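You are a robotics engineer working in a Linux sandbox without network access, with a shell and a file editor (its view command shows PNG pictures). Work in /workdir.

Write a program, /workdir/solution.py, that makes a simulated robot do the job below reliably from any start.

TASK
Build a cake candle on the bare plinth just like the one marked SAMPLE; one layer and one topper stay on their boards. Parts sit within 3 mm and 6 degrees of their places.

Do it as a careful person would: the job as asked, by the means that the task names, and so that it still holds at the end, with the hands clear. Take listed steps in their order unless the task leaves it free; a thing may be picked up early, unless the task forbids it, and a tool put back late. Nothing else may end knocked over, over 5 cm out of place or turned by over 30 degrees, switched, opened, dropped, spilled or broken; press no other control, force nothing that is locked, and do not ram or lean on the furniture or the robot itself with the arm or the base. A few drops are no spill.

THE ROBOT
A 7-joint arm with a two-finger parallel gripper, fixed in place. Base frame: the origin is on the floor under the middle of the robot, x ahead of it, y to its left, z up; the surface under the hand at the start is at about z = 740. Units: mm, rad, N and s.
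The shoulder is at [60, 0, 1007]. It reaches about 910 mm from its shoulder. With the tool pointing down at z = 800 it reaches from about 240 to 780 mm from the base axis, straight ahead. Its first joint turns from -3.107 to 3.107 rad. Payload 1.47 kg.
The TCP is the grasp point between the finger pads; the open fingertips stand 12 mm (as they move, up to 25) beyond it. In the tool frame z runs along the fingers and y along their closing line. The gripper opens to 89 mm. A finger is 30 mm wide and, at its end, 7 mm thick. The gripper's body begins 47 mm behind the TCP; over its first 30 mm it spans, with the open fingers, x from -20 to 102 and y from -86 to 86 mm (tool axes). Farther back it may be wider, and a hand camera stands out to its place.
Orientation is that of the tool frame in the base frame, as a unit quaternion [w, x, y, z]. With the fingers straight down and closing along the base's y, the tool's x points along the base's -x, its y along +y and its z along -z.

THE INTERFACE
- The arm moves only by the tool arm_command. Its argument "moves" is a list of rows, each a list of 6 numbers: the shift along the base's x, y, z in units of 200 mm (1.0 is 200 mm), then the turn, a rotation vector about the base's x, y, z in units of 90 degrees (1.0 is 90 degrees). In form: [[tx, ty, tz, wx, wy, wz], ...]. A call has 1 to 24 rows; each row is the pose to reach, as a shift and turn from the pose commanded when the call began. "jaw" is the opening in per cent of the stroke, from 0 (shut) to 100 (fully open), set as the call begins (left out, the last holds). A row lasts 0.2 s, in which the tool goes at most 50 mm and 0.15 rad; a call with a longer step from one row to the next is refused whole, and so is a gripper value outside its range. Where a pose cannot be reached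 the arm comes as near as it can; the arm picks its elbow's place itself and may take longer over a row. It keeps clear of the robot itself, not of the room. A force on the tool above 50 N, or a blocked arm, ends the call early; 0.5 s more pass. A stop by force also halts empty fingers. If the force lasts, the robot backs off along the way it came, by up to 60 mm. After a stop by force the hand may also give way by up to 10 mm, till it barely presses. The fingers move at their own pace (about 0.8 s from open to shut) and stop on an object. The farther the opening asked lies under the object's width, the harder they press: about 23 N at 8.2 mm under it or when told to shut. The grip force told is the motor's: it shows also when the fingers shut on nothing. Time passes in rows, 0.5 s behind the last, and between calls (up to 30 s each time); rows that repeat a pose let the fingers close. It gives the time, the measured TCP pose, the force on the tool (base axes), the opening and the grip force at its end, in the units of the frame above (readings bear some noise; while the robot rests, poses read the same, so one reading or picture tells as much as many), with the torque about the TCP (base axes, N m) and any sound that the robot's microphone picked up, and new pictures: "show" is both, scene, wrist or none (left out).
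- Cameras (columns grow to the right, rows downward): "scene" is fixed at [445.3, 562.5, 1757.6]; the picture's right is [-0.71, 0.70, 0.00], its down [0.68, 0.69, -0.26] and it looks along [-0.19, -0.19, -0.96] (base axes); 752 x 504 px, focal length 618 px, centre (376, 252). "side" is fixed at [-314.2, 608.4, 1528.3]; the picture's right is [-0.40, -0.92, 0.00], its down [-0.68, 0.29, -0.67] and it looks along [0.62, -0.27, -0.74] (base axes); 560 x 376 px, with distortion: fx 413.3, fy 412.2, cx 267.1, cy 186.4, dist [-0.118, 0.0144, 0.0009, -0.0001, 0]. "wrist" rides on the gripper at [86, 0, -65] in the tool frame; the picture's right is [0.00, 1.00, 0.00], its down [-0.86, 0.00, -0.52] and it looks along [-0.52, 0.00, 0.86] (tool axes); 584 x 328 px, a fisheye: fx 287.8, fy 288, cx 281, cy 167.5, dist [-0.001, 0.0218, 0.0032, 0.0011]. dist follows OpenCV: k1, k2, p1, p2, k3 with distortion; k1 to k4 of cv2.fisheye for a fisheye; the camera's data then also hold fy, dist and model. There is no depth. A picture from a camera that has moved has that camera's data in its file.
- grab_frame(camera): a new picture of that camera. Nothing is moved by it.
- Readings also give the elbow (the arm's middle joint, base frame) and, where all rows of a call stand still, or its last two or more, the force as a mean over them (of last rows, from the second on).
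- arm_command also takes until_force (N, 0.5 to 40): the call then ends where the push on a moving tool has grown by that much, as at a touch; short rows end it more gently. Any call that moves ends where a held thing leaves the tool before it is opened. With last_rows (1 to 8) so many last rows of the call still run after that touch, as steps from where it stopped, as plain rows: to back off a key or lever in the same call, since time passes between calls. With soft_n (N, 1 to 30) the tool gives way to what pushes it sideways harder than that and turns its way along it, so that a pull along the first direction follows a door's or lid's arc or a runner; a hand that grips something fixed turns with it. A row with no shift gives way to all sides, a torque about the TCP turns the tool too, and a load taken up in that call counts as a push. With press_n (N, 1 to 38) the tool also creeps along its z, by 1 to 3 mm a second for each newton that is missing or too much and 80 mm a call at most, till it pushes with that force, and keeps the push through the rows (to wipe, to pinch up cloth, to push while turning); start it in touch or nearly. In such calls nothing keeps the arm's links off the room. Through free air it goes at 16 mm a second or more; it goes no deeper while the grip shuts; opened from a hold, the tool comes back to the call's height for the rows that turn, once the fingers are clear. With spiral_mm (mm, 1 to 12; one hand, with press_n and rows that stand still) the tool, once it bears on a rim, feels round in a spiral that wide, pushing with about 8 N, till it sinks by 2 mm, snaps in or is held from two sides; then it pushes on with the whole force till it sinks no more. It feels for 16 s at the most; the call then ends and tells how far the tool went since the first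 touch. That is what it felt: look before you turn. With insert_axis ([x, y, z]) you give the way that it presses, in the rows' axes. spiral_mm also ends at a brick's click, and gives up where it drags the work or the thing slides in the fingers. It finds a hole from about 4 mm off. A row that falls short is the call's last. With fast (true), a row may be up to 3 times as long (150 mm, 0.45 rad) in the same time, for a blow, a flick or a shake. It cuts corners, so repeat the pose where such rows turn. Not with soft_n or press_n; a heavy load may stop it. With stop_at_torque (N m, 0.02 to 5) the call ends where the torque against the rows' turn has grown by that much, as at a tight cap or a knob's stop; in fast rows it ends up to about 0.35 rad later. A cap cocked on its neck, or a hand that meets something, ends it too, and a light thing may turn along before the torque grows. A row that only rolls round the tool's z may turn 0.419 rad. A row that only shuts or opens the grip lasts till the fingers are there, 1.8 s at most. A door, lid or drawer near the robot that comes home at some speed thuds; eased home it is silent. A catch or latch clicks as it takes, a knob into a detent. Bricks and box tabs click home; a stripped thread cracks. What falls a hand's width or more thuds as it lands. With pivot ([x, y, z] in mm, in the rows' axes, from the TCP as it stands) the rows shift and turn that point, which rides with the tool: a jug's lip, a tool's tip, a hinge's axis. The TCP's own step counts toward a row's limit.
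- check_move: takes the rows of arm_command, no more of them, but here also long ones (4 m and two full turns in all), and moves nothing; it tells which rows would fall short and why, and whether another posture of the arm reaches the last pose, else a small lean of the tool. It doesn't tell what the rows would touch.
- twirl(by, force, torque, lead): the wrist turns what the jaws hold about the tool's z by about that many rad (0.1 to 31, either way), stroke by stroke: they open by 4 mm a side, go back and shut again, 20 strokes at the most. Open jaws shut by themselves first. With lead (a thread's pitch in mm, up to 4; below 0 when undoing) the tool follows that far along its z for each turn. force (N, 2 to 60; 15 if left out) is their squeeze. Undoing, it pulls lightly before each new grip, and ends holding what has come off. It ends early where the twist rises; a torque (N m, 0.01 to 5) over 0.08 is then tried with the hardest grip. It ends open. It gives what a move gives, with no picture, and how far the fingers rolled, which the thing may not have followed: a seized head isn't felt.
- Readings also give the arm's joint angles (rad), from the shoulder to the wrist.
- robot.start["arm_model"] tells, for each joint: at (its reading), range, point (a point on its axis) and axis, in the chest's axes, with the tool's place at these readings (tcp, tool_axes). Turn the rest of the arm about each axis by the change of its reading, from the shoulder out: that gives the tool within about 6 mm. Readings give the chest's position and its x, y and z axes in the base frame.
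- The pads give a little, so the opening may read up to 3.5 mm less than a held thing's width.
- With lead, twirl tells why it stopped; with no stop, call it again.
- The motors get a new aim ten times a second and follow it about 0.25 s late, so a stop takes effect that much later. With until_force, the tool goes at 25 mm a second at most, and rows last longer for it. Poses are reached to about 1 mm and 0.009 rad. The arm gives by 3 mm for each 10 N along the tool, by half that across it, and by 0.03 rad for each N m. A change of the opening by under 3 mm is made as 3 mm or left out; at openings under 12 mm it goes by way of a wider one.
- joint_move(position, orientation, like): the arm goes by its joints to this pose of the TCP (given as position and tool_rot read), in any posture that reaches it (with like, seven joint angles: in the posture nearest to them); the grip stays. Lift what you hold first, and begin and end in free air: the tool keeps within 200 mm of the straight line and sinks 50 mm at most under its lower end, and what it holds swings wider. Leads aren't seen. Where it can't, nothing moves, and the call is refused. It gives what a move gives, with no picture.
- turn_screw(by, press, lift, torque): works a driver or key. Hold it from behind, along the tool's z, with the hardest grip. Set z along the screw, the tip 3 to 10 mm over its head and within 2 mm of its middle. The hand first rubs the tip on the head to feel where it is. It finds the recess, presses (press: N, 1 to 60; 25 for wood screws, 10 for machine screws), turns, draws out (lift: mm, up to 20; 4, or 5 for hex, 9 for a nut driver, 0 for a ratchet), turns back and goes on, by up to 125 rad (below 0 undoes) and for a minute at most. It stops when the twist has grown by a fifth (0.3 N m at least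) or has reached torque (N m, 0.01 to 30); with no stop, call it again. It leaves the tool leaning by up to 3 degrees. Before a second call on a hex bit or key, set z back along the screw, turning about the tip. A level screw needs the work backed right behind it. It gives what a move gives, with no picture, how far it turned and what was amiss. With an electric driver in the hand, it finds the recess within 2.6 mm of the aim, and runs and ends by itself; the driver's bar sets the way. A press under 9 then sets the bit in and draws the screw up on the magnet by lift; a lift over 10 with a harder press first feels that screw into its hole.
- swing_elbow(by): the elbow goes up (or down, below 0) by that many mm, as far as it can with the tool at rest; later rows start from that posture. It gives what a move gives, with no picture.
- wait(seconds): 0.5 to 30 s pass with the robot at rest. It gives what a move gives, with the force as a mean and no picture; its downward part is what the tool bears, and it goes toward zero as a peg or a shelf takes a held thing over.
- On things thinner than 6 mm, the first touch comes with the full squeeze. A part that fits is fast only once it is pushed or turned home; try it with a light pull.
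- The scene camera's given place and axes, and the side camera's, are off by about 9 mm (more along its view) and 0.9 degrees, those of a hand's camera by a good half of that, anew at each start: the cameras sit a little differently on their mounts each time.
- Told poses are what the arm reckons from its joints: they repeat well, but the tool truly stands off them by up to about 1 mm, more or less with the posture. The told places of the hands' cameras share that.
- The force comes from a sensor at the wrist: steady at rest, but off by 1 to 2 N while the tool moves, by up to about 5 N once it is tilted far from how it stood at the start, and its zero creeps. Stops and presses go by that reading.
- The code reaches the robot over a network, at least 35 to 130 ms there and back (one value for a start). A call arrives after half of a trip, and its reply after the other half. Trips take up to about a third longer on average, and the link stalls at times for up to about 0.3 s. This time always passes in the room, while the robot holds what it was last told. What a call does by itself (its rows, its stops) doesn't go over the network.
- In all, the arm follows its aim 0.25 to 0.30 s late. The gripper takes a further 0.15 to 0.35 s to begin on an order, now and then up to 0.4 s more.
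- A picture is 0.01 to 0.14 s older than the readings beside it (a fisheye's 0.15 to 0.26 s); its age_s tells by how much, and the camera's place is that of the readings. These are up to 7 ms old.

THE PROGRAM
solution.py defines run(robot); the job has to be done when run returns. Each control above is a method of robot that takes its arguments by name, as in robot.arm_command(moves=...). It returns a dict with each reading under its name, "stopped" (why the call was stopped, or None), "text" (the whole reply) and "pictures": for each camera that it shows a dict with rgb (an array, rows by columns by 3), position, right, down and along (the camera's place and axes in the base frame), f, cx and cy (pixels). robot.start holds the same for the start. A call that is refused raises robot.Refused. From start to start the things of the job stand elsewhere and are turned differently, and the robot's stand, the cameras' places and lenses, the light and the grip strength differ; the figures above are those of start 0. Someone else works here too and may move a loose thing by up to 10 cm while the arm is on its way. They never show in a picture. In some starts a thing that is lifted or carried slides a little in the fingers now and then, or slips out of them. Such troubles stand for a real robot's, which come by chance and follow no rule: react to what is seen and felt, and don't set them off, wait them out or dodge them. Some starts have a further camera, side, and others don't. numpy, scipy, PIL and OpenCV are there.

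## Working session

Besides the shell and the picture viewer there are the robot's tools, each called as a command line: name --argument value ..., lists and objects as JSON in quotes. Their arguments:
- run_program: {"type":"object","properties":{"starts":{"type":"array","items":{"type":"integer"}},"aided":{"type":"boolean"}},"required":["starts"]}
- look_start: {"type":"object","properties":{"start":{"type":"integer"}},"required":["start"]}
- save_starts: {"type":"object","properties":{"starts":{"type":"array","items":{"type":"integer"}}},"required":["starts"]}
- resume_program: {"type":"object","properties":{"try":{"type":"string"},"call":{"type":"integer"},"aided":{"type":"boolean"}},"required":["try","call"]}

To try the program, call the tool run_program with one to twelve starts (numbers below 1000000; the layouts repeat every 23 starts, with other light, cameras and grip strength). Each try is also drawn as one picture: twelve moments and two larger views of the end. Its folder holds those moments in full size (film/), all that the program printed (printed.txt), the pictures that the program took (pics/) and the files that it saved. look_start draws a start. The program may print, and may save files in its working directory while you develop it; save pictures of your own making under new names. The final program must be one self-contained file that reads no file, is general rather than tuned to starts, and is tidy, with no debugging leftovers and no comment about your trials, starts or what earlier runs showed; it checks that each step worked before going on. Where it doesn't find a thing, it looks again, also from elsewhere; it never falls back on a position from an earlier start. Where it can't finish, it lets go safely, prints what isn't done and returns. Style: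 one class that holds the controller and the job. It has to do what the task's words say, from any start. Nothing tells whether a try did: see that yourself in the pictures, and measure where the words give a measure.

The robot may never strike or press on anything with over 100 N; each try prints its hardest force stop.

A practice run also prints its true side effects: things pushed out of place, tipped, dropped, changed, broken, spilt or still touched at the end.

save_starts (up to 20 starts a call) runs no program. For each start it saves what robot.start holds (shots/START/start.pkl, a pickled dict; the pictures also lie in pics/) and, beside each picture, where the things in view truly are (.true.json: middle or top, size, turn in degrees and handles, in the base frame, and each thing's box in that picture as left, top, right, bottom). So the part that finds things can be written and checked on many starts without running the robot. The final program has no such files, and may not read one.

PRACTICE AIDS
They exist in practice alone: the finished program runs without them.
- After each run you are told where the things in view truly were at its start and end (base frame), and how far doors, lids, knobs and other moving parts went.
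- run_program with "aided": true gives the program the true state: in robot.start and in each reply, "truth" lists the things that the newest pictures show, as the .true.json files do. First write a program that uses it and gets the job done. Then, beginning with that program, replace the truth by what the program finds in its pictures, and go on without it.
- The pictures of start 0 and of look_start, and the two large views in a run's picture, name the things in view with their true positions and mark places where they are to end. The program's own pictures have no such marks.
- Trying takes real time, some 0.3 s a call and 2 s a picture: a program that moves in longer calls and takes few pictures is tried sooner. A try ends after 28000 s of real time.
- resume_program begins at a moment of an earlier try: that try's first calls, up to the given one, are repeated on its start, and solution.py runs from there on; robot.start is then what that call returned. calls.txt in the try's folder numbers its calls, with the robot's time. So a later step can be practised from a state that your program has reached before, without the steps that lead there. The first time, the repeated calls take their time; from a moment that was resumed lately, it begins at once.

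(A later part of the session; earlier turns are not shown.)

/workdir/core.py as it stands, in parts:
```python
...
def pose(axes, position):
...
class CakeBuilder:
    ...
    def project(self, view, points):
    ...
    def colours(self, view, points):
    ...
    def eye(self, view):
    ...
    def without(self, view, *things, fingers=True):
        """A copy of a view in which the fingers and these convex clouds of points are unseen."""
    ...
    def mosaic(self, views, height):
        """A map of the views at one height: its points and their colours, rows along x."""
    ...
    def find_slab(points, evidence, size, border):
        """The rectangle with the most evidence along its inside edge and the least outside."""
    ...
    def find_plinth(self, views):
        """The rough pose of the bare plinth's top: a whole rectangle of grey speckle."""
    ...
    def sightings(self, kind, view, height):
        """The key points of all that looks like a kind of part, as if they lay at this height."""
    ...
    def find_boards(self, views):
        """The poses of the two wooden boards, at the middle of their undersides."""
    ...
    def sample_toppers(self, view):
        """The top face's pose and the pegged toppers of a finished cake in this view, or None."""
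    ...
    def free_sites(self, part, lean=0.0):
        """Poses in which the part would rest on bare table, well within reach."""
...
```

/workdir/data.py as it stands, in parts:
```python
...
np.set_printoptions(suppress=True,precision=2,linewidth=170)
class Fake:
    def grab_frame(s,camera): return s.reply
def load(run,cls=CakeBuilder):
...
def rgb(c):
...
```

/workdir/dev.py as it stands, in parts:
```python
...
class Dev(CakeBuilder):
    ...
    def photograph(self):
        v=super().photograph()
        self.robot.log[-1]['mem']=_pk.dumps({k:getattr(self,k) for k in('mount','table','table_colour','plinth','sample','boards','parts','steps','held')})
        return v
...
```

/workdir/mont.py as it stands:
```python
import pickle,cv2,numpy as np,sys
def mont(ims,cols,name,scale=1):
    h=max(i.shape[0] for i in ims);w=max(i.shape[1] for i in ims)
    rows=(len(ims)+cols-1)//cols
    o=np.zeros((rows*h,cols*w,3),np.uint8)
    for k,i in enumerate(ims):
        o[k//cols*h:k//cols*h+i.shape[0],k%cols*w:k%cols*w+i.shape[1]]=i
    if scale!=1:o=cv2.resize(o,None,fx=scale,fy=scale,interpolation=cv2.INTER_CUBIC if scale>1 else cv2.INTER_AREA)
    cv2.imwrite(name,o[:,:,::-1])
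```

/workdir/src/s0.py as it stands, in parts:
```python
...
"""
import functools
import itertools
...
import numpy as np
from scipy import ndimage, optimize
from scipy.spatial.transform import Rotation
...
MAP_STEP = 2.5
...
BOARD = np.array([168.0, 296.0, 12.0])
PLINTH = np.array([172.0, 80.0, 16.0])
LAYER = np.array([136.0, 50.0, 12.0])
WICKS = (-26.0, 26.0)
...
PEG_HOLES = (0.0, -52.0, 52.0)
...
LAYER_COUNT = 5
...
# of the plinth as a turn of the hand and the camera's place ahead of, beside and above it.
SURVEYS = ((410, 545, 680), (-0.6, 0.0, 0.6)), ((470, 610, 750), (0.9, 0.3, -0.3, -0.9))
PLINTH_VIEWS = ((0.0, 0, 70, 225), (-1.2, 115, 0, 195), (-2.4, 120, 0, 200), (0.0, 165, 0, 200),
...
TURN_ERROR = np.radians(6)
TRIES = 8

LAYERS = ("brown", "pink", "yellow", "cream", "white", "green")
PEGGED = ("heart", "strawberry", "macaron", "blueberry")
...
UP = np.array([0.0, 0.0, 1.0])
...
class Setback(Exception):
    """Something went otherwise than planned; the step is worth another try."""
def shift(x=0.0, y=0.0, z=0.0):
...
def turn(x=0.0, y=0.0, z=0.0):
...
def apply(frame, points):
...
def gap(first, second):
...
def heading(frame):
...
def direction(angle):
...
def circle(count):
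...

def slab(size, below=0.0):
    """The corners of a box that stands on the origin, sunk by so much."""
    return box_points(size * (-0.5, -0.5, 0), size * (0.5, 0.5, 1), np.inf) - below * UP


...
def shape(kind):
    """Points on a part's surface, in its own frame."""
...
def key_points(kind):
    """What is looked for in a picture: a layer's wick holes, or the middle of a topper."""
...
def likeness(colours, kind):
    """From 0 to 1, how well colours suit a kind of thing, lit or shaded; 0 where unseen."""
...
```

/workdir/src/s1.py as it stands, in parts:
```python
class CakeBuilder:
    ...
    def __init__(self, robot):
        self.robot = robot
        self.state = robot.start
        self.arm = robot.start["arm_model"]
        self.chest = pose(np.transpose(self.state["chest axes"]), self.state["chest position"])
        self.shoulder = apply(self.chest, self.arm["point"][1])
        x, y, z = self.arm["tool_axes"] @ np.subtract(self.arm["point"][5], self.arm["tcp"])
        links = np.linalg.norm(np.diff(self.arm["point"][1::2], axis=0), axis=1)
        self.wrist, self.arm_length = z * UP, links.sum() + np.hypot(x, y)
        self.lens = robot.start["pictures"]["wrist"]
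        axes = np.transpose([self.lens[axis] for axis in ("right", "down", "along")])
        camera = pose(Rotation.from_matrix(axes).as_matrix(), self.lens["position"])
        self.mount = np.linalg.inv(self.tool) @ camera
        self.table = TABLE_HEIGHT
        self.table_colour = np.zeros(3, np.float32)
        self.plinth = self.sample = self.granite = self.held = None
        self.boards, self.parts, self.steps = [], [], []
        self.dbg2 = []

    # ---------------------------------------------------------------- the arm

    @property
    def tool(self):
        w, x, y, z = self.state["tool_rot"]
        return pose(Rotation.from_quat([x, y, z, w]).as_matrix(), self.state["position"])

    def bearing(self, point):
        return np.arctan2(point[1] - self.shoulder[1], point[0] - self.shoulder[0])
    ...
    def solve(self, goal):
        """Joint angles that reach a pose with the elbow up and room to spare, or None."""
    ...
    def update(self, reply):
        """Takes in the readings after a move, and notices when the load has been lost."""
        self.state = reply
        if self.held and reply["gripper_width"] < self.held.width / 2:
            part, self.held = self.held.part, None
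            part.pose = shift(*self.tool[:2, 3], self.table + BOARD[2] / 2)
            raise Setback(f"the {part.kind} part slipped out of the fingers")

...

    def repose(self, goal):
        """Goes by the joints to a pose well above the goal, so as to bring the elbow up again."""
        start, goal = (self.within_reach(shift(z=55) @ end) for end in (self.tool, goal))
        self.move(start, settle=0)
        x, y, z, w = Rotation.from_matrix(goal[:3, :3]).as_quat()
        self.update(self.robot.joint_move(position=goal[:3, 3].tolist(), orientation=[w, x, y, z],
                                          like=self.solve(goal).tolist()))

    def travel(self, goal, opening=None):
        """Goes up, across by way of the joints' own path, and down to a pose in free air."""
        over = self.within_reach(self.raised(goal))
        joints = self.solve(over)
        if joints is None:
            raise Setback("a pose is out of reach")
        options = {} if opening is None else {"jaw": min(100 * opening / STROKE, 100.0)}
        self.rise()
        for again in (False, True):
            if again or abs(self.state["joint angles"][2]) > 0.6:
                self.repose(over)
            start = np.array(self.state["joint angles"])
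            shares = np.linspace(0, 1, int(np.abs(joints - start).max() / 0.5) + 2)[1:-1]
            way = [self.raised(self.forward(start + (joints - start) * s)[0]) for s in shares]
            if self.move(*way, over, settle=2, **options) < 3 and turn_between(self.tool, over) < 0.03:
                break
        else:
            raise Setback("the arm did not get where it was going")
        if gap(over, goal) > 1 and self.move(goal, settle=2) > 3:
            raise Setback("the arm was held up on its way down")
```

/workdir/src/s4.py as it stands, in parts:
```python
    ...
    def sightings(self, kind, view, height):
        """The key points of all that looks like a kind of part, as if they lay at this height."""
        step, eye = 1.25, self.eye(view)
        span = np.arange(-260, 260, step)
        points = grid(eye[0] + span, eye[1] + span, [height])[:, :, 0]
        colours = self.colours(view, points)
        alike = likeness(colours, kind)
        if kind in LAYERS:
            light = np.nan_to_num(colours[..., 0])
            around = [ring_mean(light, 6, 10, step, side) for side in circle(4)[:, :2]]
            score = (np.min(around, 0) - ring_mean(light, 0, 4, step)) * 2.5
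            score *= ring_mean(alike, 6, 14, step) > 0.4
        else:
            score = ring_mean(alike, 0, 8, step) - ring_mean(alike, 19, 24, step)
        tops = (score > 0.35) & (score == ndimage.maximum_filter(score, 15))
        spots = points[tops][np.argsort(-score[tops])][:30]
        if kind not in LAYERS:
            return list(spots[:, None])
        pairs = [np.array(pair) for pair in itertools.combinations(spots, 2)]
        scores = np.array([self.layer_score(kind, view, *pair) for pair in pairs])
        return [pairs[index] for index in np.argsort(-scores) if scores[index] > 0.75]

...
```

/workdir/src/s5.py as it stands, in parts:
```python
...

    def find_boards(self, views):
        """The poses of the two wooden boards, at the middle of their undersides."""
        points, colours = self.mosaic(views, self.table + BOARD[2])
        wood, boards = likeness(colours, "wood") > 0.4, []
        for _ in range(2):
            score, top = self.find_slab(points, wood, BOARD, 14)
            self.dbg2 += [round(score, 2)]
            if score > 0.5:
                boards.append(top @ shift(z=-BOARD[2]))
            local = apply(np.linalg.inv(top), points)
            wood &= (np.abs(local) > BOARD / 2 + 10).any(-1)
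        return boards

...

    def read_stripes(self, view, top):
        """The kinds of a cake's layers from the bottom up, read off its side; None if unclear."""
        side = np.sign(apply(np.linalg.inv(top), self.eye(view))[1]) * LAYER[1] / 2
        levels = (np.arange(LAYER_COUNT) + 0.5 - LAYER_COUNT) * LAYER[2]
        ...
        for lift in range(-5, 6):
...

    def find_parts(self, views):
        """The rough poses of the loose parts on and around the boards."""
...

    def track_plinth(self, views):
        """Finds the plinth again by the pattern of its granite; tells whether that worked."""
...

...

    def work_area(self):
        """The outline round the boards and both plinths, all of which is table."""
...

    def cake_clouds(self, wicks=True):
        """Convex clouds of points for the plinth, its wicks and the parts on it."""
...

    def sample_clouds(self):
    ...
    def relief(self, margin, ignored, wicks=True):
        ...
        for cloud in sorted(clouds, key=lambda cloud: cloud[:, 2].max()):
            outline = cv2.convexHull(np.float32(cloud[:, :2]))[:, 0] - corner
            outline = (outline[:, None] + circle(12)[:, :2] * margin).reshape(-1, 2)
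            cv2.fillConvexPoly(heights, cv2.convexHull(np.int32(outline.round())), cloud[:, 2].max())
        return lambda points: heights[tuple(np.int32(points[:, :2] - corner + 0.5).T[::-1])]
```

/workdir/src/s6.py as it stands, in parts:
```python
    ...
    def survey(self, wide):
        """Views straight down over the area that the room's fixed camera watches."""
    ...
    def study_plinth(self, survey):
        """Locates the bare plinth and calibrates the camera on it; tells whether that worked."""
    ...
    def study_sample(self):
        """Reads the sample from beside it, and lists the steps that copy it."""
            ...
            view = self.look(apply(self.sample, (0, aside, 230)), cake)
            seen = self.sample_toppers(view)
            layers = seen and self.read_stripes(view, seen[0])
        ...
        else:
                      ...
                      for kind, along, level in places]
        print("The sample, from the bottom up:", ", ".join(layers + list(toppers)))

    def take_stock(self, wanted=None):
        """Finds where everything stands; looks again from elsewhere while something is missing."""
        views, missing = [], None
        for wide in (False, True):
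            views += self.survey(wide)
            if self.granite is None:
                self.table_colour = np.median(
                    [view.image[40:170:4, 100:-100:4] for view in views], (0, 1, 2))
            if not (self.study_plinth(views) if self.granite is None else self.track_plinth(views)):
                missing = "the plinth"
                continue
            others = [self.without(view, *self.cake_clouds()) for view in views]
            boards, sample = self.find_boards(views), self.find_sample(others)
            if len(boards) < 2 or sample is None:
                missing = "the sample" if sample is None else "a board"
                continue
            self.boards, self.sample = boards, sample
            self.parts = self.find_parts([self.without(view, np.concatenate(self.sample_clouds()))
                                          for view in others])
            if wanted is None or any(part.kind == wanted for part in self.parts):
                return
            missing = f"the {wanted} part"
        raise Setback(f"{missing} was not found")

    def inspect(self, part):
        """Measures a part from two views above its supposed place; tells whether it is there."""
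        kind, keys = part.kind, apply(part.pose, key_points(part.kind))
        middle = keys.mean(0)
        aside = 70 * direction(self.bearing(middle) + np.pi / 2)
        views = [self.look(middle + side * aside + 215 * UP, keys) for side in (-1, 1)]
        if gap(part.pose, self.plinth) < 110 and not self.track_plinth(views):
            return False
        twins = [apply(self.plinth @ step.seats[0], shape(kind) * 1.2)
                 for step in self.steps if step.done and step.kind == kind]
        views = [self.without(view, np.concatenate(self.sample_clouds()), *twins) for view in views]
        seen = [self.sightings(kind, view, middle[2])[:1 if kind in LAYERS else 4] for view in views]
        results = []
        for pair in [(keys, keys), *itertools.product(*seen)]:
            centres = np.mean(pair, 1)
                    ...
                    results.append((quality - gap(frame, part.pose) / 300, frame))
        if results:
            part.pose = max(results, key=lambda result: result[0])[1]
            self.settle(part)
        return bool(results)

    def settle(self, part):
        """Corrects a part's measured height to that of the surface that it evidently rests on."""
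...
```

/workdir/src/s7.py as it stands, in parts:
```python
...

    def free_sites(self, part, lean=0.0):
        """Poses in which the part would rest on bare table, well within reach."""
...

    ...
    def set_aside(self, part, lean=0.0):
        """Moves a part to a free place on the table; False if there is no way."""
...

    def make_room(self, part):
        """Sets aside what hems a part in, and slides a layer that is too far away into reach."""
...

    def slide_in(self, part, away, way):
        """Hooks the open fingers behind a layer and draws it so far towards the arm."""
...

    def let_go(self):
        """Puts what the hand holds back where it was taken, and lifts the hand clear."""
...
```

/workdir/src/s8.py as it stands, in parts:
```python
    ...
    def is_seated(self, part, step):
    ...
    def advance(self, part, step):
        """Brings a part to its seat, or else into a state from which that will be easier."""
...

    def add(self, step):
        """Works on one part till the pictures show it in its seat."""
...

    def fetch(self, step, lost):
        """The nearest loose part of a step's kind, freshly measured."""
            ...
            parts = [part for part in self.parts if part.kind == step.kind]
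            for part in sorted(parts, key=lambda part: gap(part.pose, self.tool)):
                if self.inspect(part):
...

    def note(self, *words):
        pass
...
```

```bash
cd /workdir && cat >> data.py <<'E'
def recall(run,call,cls=CakeBuilder):
    """builder with the memory it had at the last picture up to this call, and all views"""
    run=glob.glob('runs/*'+run)[-1][5:]; b,V,K=load(run,cls); L=pickle.load(open(f'runs/{run}/log.pkl','rb'))
    i=max(i for i,e in enumerate(L[:call+1]) if 'mem' in e)
    for k,v in pickle.loads(L[i]['mem']).items(): setattr(b,k,v)
    b.granite=L[0].get('granite'); b.state=[e['reply'] for e in L[:call+1] if 'tool_rot' in e['reply']][-1]; b.note=print
    return b,{v.call:v for v in V},L
E
cat > t16.py <<'E'
from data import *
b,V,L=recall('012_start158',49); print(list(V)); W=list(V.values())
S=[b.without(v) for v in W[:9]]
print(b.plinth, b.find_plinth(S)[0])
ims=[rgb(b.mosaic(S,752)[1])[::-1,::-1]]
print(b.find_boards(S).__len__(),b.dbg2,[b.sample_toppers(v) is not None for v in S])
b,V,L=recall('012_start155',47); S=[b.without(v) for v in list(V.values())[:9]]
ims.append(rgb(b.mosaic(S,752)[1])[::-1,::-1]); p=[p for p in b.parts if p.kind=='cream'][0]; print(len(b.free_sites(p)),[(p.kind,p.pose[:2,3].round().tolist()) for p in b.parts])
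mont(ims,2,'v/a.png',1.3)
E
python3 t16.py
```

```text
[3, 5, 7, 9, 11, 13, 15, 17, 19, 21, 23, 25, 27, 29, 31, 33, 35, 37, 39, 43, 45, 47, 49]
[[  0.95  -0.32   0.   424.97]
 [  0.32   0.95   0.   519.03]
 [  0.     0.     1.   755.75]
 [  0.     0.     0.     1.  ]] 0.7336078
2 [np.float32(0.86), np.float32(0.65)] [False, False, False, False, False, False, False, False, False]
0 [('brown', [724.0, 424.0]), ('pink', [608.0, 314.0]), ('cream', [666.0, 369.0]), ('white', [315.0, 715.0]), ('green', [373.0, 769.0]), ('heart', [501.0, 241.0]), ('strawberry', [174.0, 651.0]), ('macaron', [596.0, 227.0]), ('blueberry', [245.0, 577.0]), ('swirl', [561.0, 265.0]), ('swirl', [209.0, 612.0])]
```

View /workdir/v/a.png

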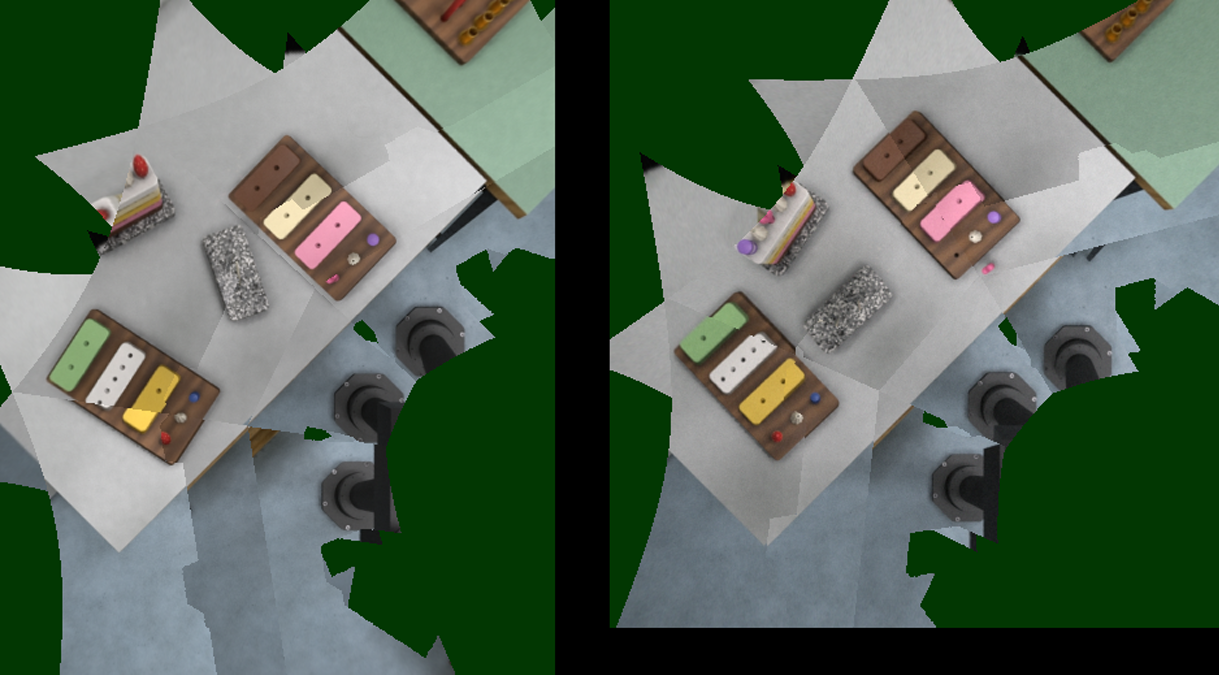

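```bash
cd /workdir && cat > t16.py <<'E'
from data import *
b,V,L=recall('012_start155',47); S=[b.without(v) for v in list(V.values())[:9]]
c=np.array([256,660,764.]); ims=[]
for v in S:
    p=b.project(v,c)
    if 0<p[0]<584 and 0<p[1]<328:
        print(p.round(),(b.eye(v)-c).round(),len(b.sightings('yellow',v,764)))
        ims.append(rgb(v.image-b.table_colour))
mont(ims,2,'v/a.png')
E
python3 t16.py
```

```text
[71.  0.] [  72. -354.  279.] 0
[50. 48.] [ 159. -254.  280.] 0
[ 49. 203.] [ 247. -149.  279.] 1
[398. 165.] [-118.   12.  278.] 0
```

View /workdir/v/a.png

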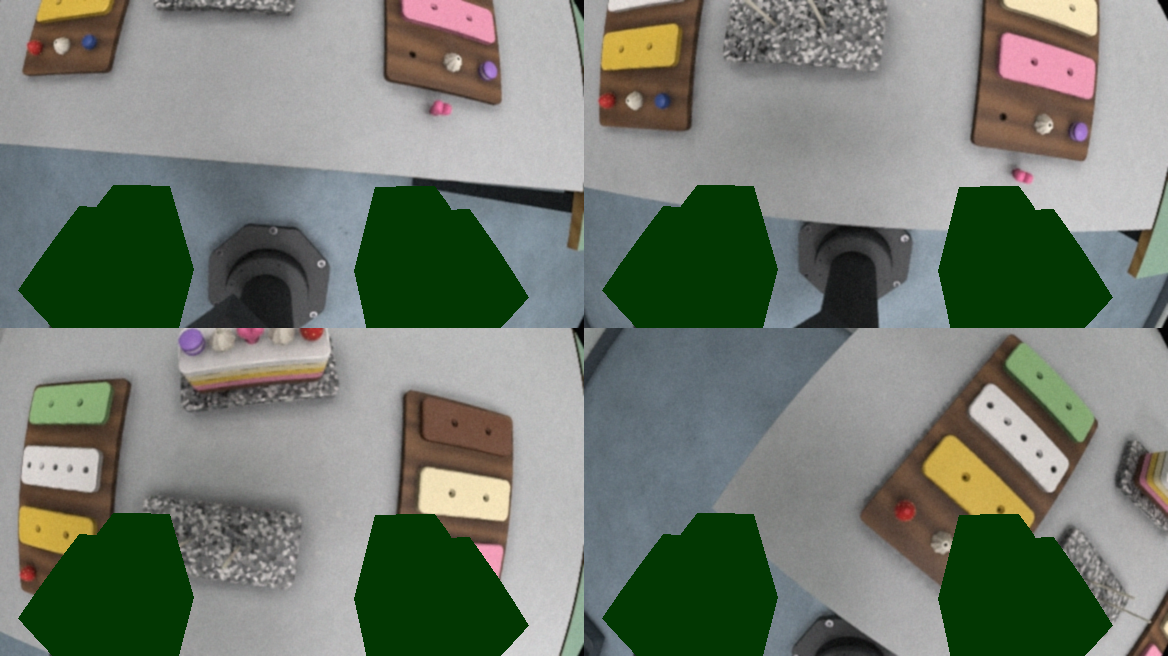

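```bash
cd /workdir && python3 - <<'E'
def sub(f,old,new,count=1):
    s=open(f).read(); assert old in s,(f,old); open(f,'w').write(s.replace(old,new) if count==0 else s.replace(old,new,count))
def between(f,a,b,new):
    s=open(f).read(); i=s.index(a); j=s.index(b,i) if b else len(s); open(f,'w').write(s[:i]+new+s[j:])
sub('src/s0.py',"SURVEYS = ((410, 545, 680), (-0.6, 0.0, 0.6)), ((470, 610, 750), (0.9, 0.3, -0.3, -0.9))","SURVEYS = ((400, 530, 660, 790), (-0.55, 0.0, 0.55)), ((720, 590, 460), (-0.8, -0.27, 0.27, 0.8))")
sub('src/s0.py',"TRIES = 8","TRIES = 12")
sub('src/s0.py',"from scipy import ndimage, optimize","from scipy import ndimage, optimize, spatial")
sub('src/s0.py','''def slab(size''','''def outline(points):
    return cv2.convexHull(np.float32(points[:, :2]))


def distance_to(polygon, points):
    """How near points come to an outline, seen from above; below zero inside it."""
    return -max(cv2.pointPolygonTest(polygon, (x, y), True) for x, y, _ in points)


def slab(size''')
sub('src/s4.py',"span = np.arange(-260, 260, step)","span = np.arange(-1.15, 1.15, step / (eye[2] - height)) * (eye[2] - height)")
sub('src/s1.py',"self.plinth = self.sample = self.granite = self.held = None","self.plinth = self.sample = self.granite = self.bare = self.held = None")
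sub('src/s1.py',"            part.pose = shift(*self.tool[:2, 3], self.table + BOARD[2] / 2)\n","            part.pose, part.dropped = shift(*self.tool[:2, 3], self.table + BOARD[2] / 2), True\n")
between('src/s1.py','''        self.update(self.robot.joint_move(''','''    def travel(''','''        with contextlib.suppress(self.robot.Refused):
            self.update(self.robot.joint_move(position=goal[:3, 3].tolist(),
                                              orientation=[w, x, y, z], like=joints.tolist()))

''')
sub('src/s1.py',"def repose(self, goal):","def repose(self, goal, joints):")
sub('src/s1.py',"self.repose(over)","self.repose(over, joints)")
sub('src/s0.py',"import functools","import contextlib\nimport functools")
between('src/s5.py','    def find_boards(','    def read_stripes(','''    def find_boards(self, points, colours):
        """The poses of the two wooden boards in a map, at the middle of their undersides."""
        wood, boards = likeness(colours, "wood") > 0.4, []
        for _ in range(2):
            score, top = self.find_slab(points, wood, BOARD, 14)
            if score > 0.45:
                boards.append(shift(*top[:2, 3], self.table) @ turn(z=heading(top)))
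            wood &= (np.abs(apply(np.linalg.inv(top), points)) > BOARD / 2 + 10).any(-1)
        return boards

    @staticmethod
    def find_bare_table(points, colours):
        """A search tree of the places in a map that have nothing but table round them."""
        plain = (np.linalg.norm(colours[..., 1:], axis=-1) < 0.06) & (colours[..., 0] > -0.6)
        room = ndimage.distance_transform_edt(ndimage.median_filter(plain, 5)) * MAP_STEP
        return spatial.cKDTree(points[room > 20][:, :2])

    def find_sample(self, views):
        """The top face's pose and the pegged toppers of a finished cake, or None."""
        height = self.table + PLINTH[2] + LAYER_COUNT * LAYER[2]
        seen = [(kind, points[0]) for view in views for kind in PEGGED
                for points in self.sightings(kind, view, height + 11)[:3]]
        length, best = np.ptp(PEG_HOLES), (7, None)
        for (first_kind, first), (last_kind, last) in itertools.combinations(seen, 2):
            x, y, _ = last - first
            for kind, middle in seen if abs(np.hypot(x, y) - length) < best[0] else ():
                error = np.hypot(np.hypot(x, y) - length, np.linalg.norm(middle - (first + last) / 2))
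                if error < best[0] and len({kind, first_kind, last_kind}) == 3:
                    top = shift(*middle[:2], height) @ turn(z=np.arctan2(y, x))
                    best = error, (top, [kind, first_kind, last_kind])
        return best[1]

''')
between('src/s5.py','    def find_parts(','    def track_plinth(','''    def find_parts(self, kind, views):
        """The loose parts of one kind on and around the boards, with their rough poses."""
        clouds = [apply(board, slab(BOARD)) for board in self.boards] + self.cake_clouds()
        area = outline(np.concatenate(clouds))
        height = self.table + BOARD[2] + key_points(kind)[0, 2]
        seen = [(np.linalg.norm(points.mean(0) - self.eye(view)), points) for view in views
                for points in self.sightings(kind, view, height)[:1 if kind in LAYERS else 4]
                if distance_to(area, points) < 130]
        groups = []
        for _, points in sorted(seen, key=lambda sighting: sighting[0]):
            near = [group for group in groups if np.linalg.norm((group[0] - points).mean(0)) < 22]
            if near:
                near[0].append(points)
            else:
                groups.append([points])
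        self.dbg2 += [(kind, [len(g) for g in groups])]
        parts = []
        for points, *_ in sorted(groups, key=len, reverse=True):
            x, y, _ = points[-1] - points[0]
            frame = shift(*points.mean(0) - key_points(kind).mean(0)) @ turn(z=np.arctan2(y, x))
            parts.append(Record(kind=kind, pose=frame, dropped=False))
        return parts

''')
between('src/s5.py','    def work_area(','    def cake_clouds(','')
sub('src/s5.py','''            outline = cv2.convexHull(np.float32(cloud[:, :2]))[:, 0] - corner
            outline = (outline[:, None] + circle(12)[:, :2] * margin).reshape(-1, 2)
            cv2.fillConvexPoly(heights, cv2.convexHull(np.int32(outline.round())), cloud[:, 2].max())
''','''            rim = (outline(cloud) - corner + circle(12)[:, :2] * margin).reshape(-1, 2)
            cv2.fillConvexPoly(heights, np.int32(outline(rim).round()), cloud[:, 2].max())
''')
sub('src/s6.py',"seen = self.sample_toppers(view)","seen = self.find_sample([view])")
sub('src/s6.py',"layers + list(toppers)","layers + toppers")
between('src/s6.py','    def take_stock(','    def inspect(','''    def take_stock(self, wanted=None):
        """Finds where everything stands; looks again from elsewhere while something is missing."""
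        views = []
        for wide in (False, True):
            views += self.survey(wide)
            if self.granite is None:
                self.table_colour = np.nanmedian(
                    [view.image[20:170:4, 100:-100:4] for view in views[3:]], (0, 1, 2))
            if not (self.study_plinth(views) if self.granite is None else self.track_plinth(views)):
                missing = "the plinth"
                continue
            others = [self.without(view, *self.cake_clouds()) for view in views]
            chart = self.mosaic(views, self.table + BOARD[2] / 2)
            boards, sample = self.find_boards(*chart), self.find_sample(others)
            if len(boards) < 2 or sample is None:
                missing = "the sample" if sample is None else "a board"
                continue
            self.boards, self.bare = boards, self.find_bare_table(*chart)
            self.sample = sample[0] @ shift(z=-LAYER_COUNT * LAYER[2])
            self.list_parts([self.without(view, np.concatenate(self.sample_clouds()))
                             for view in others])
            if wanted is None or any(part.kind == wanted for part in self.parts):
                return
            missing = f"the {wanted} part"
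        raise Setback(f"{missing} was not found")

    def list_parts(self, views):
        """Renews the list of loose parts; those that the views don't show stay as last known."""
        known, self.parts = self.parts, []
        for kind in LAYERS + PEGGED + ("swirl",):
            count = len(WICKS) if kind == "swirl" else 1
            count -= sum(step.done and step.kind == kind for step in self.steps)
            found = self.find_parts(kind, views)
            found += [part for part in known if part.kind == kind
                      and all(gap(part.pose, other.pose) > 22 for other in found)]
            self.parts += found[:count]

''')
sub('src/s6.py','''        if results:
            part.pose = max(results, key=lambda result: result[0])[1]
            self.settle(part)
        return bool(results)
''','''        if not results:
            self.forget(part)
            return False
        part.pose, part.dropped = max(results, key=lambda result: result[0])[1], False
        self.settle(part)
        return True

    def forget(self, part):
        self.parts = [other for other in self.parts if other is not part]
''')
sub('src/s6.py','''        if gap(part.pose, self.plinth) < 110 and not self.track_plinth(views):
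            return False
''','''        if gap(part.pose, self.plinth) < 100 and not self.track_plinth(views):
            raise Setback("the plinth is no longer where it was")
''')
between('src/s7.py','    def free_sites(','    # ------','''    def free_sites(self, part, lean):
        """Poses in which the part, leaning so far, would rest on bare table well within reach."""
        relief, points, sites = self.relief(22, part), shape(part.kind), []
        rest = shift(z=self.table - apply(turn(x=lean), points)[:, 2].min()) @ turn(x=lean)
        spots = np.unique((self.bare.data / 20).round() * 20, axis=0)
        radii = np.linalg.norm(spots - self.shoulder[:2], axis=1)
        spots = spots[(380 < radii) & (radii < 680)]
        for spot in sorted(spots, key=lambda spot: np.linalg.norm(spot - part.pose[:2, 3])):
            for angle in np.radians(range(0, 360, 30)):
                site = shift(*spot) @ turn(z=angle) @ rest
                cloud = apply(site, points[::7])
                if (len(sites) < 400 and relief(cloud).max() < self.table + 1
                        and self.bare.query(cloud[:, :2])[0].max() < MAP_STEP):
                    sites.append(site)
        return sites

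''')
between('src/s7.py','    def make_room(','    def slide_in(','''    def clear(self, cloud, part):
        """Sets aside another part of the cake that lies in or beside this cloud, if there is one."""
        needed, area = [step.kind for step in self.steps if not step.done], outline(cloud)
        for other in self.parts:
            if (other is not part and other.kind in needed
                    and distance_to(area, apply(other.pose, shape(other.kind))) < 18):
                if not (self.inspect(other) and self.set_aside(other)):
                    raise Setback(f"the {other.kind} part is in the way")
                return True
        return False

    def make_room(self, part):
        """Sets aside what hems a part in, or slides a layer that is too far away into reach."""
        outward = direction(self.bearing(part.pose[:3, 3]))
        away, way = part.pose[:3, 1] * np.sign(part.pose[:3, 1] @ outward), 0
        while part.kind in LAYERS and way < 150 and self.solve(
                shift(*(8 - way) * away + 70 * UP) @ part.pose @ turn(x=np.pi)) is None:
            way += 5
        cloud = apply(part.pose, shape(part.kind))
        if not self.clear(np.r_[cloud, cloud - way * away], part):
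            if not way:
                raise Setback(f"the {part.kind} part cannot be gripped")
            self.slide_in(part, away, way)

''')
between('src/s8.py','    def add(','    def note(','''    def fetch(self, kind):
        """The nearest loose part of a kind, freshly measured."""
        for part in self.parts:
            if part.dropped and part.kind != kind:
                self.inspect(part)
        for again in (False, True):
            if again:
                self.take_stock(kind)
            parts = [part for part in self.parts if part.kind == kind]
            for part in sorted(parts, key=lambda part: gap(part.pose, self.focus)):
                if self.inspect(part):
                    return part
        raise Setback(f"the {kind} part was not found")

    def work_on(self, step):
        """One round of looking and handling; tells whether the step's part is seen in its seat."""
        part = self.fetch(step.kind)
        if self.is_seated(part, step):
            self.forget(part)
            step.done = True
        elif not self.clear(apply(self.plinth, slab(LAYER)), part):
            self.advance(part, step)
        return step.done

    def prepare(self):
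        self.take_stock()
        self.study_sample()
        return True

    def persist(self, task, tries):
        """Repeats a task till it reports success, looking round afresh after two setbacks."""
        setbacks = 0
        for _ in range(tries):
            try:
                self.let_go()
                if setbacks > 1 and self.steps:
                    setbacks = 0
                    self.take_stock()
                if task():
                    return True
            except (Setback, self.robot.Refused) as setback:
                print(f"Setback: {setback}.")
                setbacks += 1
        return False

    def build(self):
        if self.persist(self.prepare, 3):
            for step in self.steps:
                if not self.persist(functools.partial(self.work_on, step), TRIES):
                    break
        self.persist(lambda: True, 3)
        left = [step.kind for step in self.steps if not step.done]
        if not self.steps:
            print("Not done: the sample was not read, so nothing was built.")
        elif left:
            print(f"Not done: these parts are not in place: {', '.join(left)}.")
        else:
            print("The cake candle is finished.")

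''')
sub('src/s8.py',"gap(part.pose, self.focus)","gap(part.pose, self.tool)")
sub('dev.py',"'parts','steps','held')","'parts','steps','held','bare')")
E
sed -i 's/^class Fake:/class Fake:\n    class Refused(Exception): pass/' data.py
python3 build.py rec.py dev.py && cat > t13.py <<'E'
from t9 import *
import sys
ims=[]
for run in sys.argv[1:]:
    b,V,L=recall(run,47); t0=time.time(); W=list(V.values()); S=[b.without(v) for v in W[:9]]; b.dbg2=[]
    chart=b.mosaic(S,746); b.boards=b.find_boards(*chart); b.bare=b.find_bare_table(*chart); s=b.find_sample(S)
    if b.sample is None: b.sample=shift(500,800,756)
    b.parts=[]; b.steps=[]; b.list_parts([b.without(v,np.concatenate(b.sample_clouds()),*b.cake_clouds()) for v in S])
    t1=time.time(); p=[p for p in b.parts if p.kind=='cream'][0]; sites=b.free_sites(p,0)
    print(run,len(b.boards),s and s[1],len(b.parts),' '.join(k[:2]+''.join(map(str,g)) for k,g in b.dbg2),len(sites),round(t1-t0,1),round(time.time()-t1,1))
    im=rgb(chart[1]); ij=np.int32((b.bare.data-chart[0][0,0,:2])/MAP_STEP+.5); im[ij[:,0],ij[:,1],2]=255
    for s in sites: i,j=np.int32((s[:2,3]-chart[0][0,0,:2])/MAP_STEP); im[i-1:i+2,j-1:j+2]=(255,0,0)
    ims.append(im[::-1,::-1])
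mont(ims,3,'v/a.png',.8)
E
python3 t13.py 012_start155 012_start149 012_start158 011_start117 011_start121
```

```text
012_start155 2 ['heart', 'strawberry', 'macaron'] 12 br1 pi2 ye2 cr2 wh2 gr2 he4 st3 ma5 bl4 sw4411 330 12.3 0.4
012_start149 2 None 12 br1 pi2 ye2 cr2 wh211 gr2 he4 st51 ma5 bl4 sw54112 400 10.9 0.3
012_start158 2 None 12 br2 pi4 ye3 cr2 wh21 gr1 he4 st4 ma5 bl4 sw44111 313 10.4 0.4
011_start117 2 ['heart', 'strawberry', 'macaron'] 12 br11 pi2 ye2 cr4 wh1 gr1 he3 st4 ma3 bl5 sw5411 400 11.7 0.4
011_start121 2 ['heart', 'strawberry', 'macaron'] 12 br2 pi3 ye4 cr4 wh31 gr2 he4 st5 ma3 bl6 sw63 250 12.2 0.3
```

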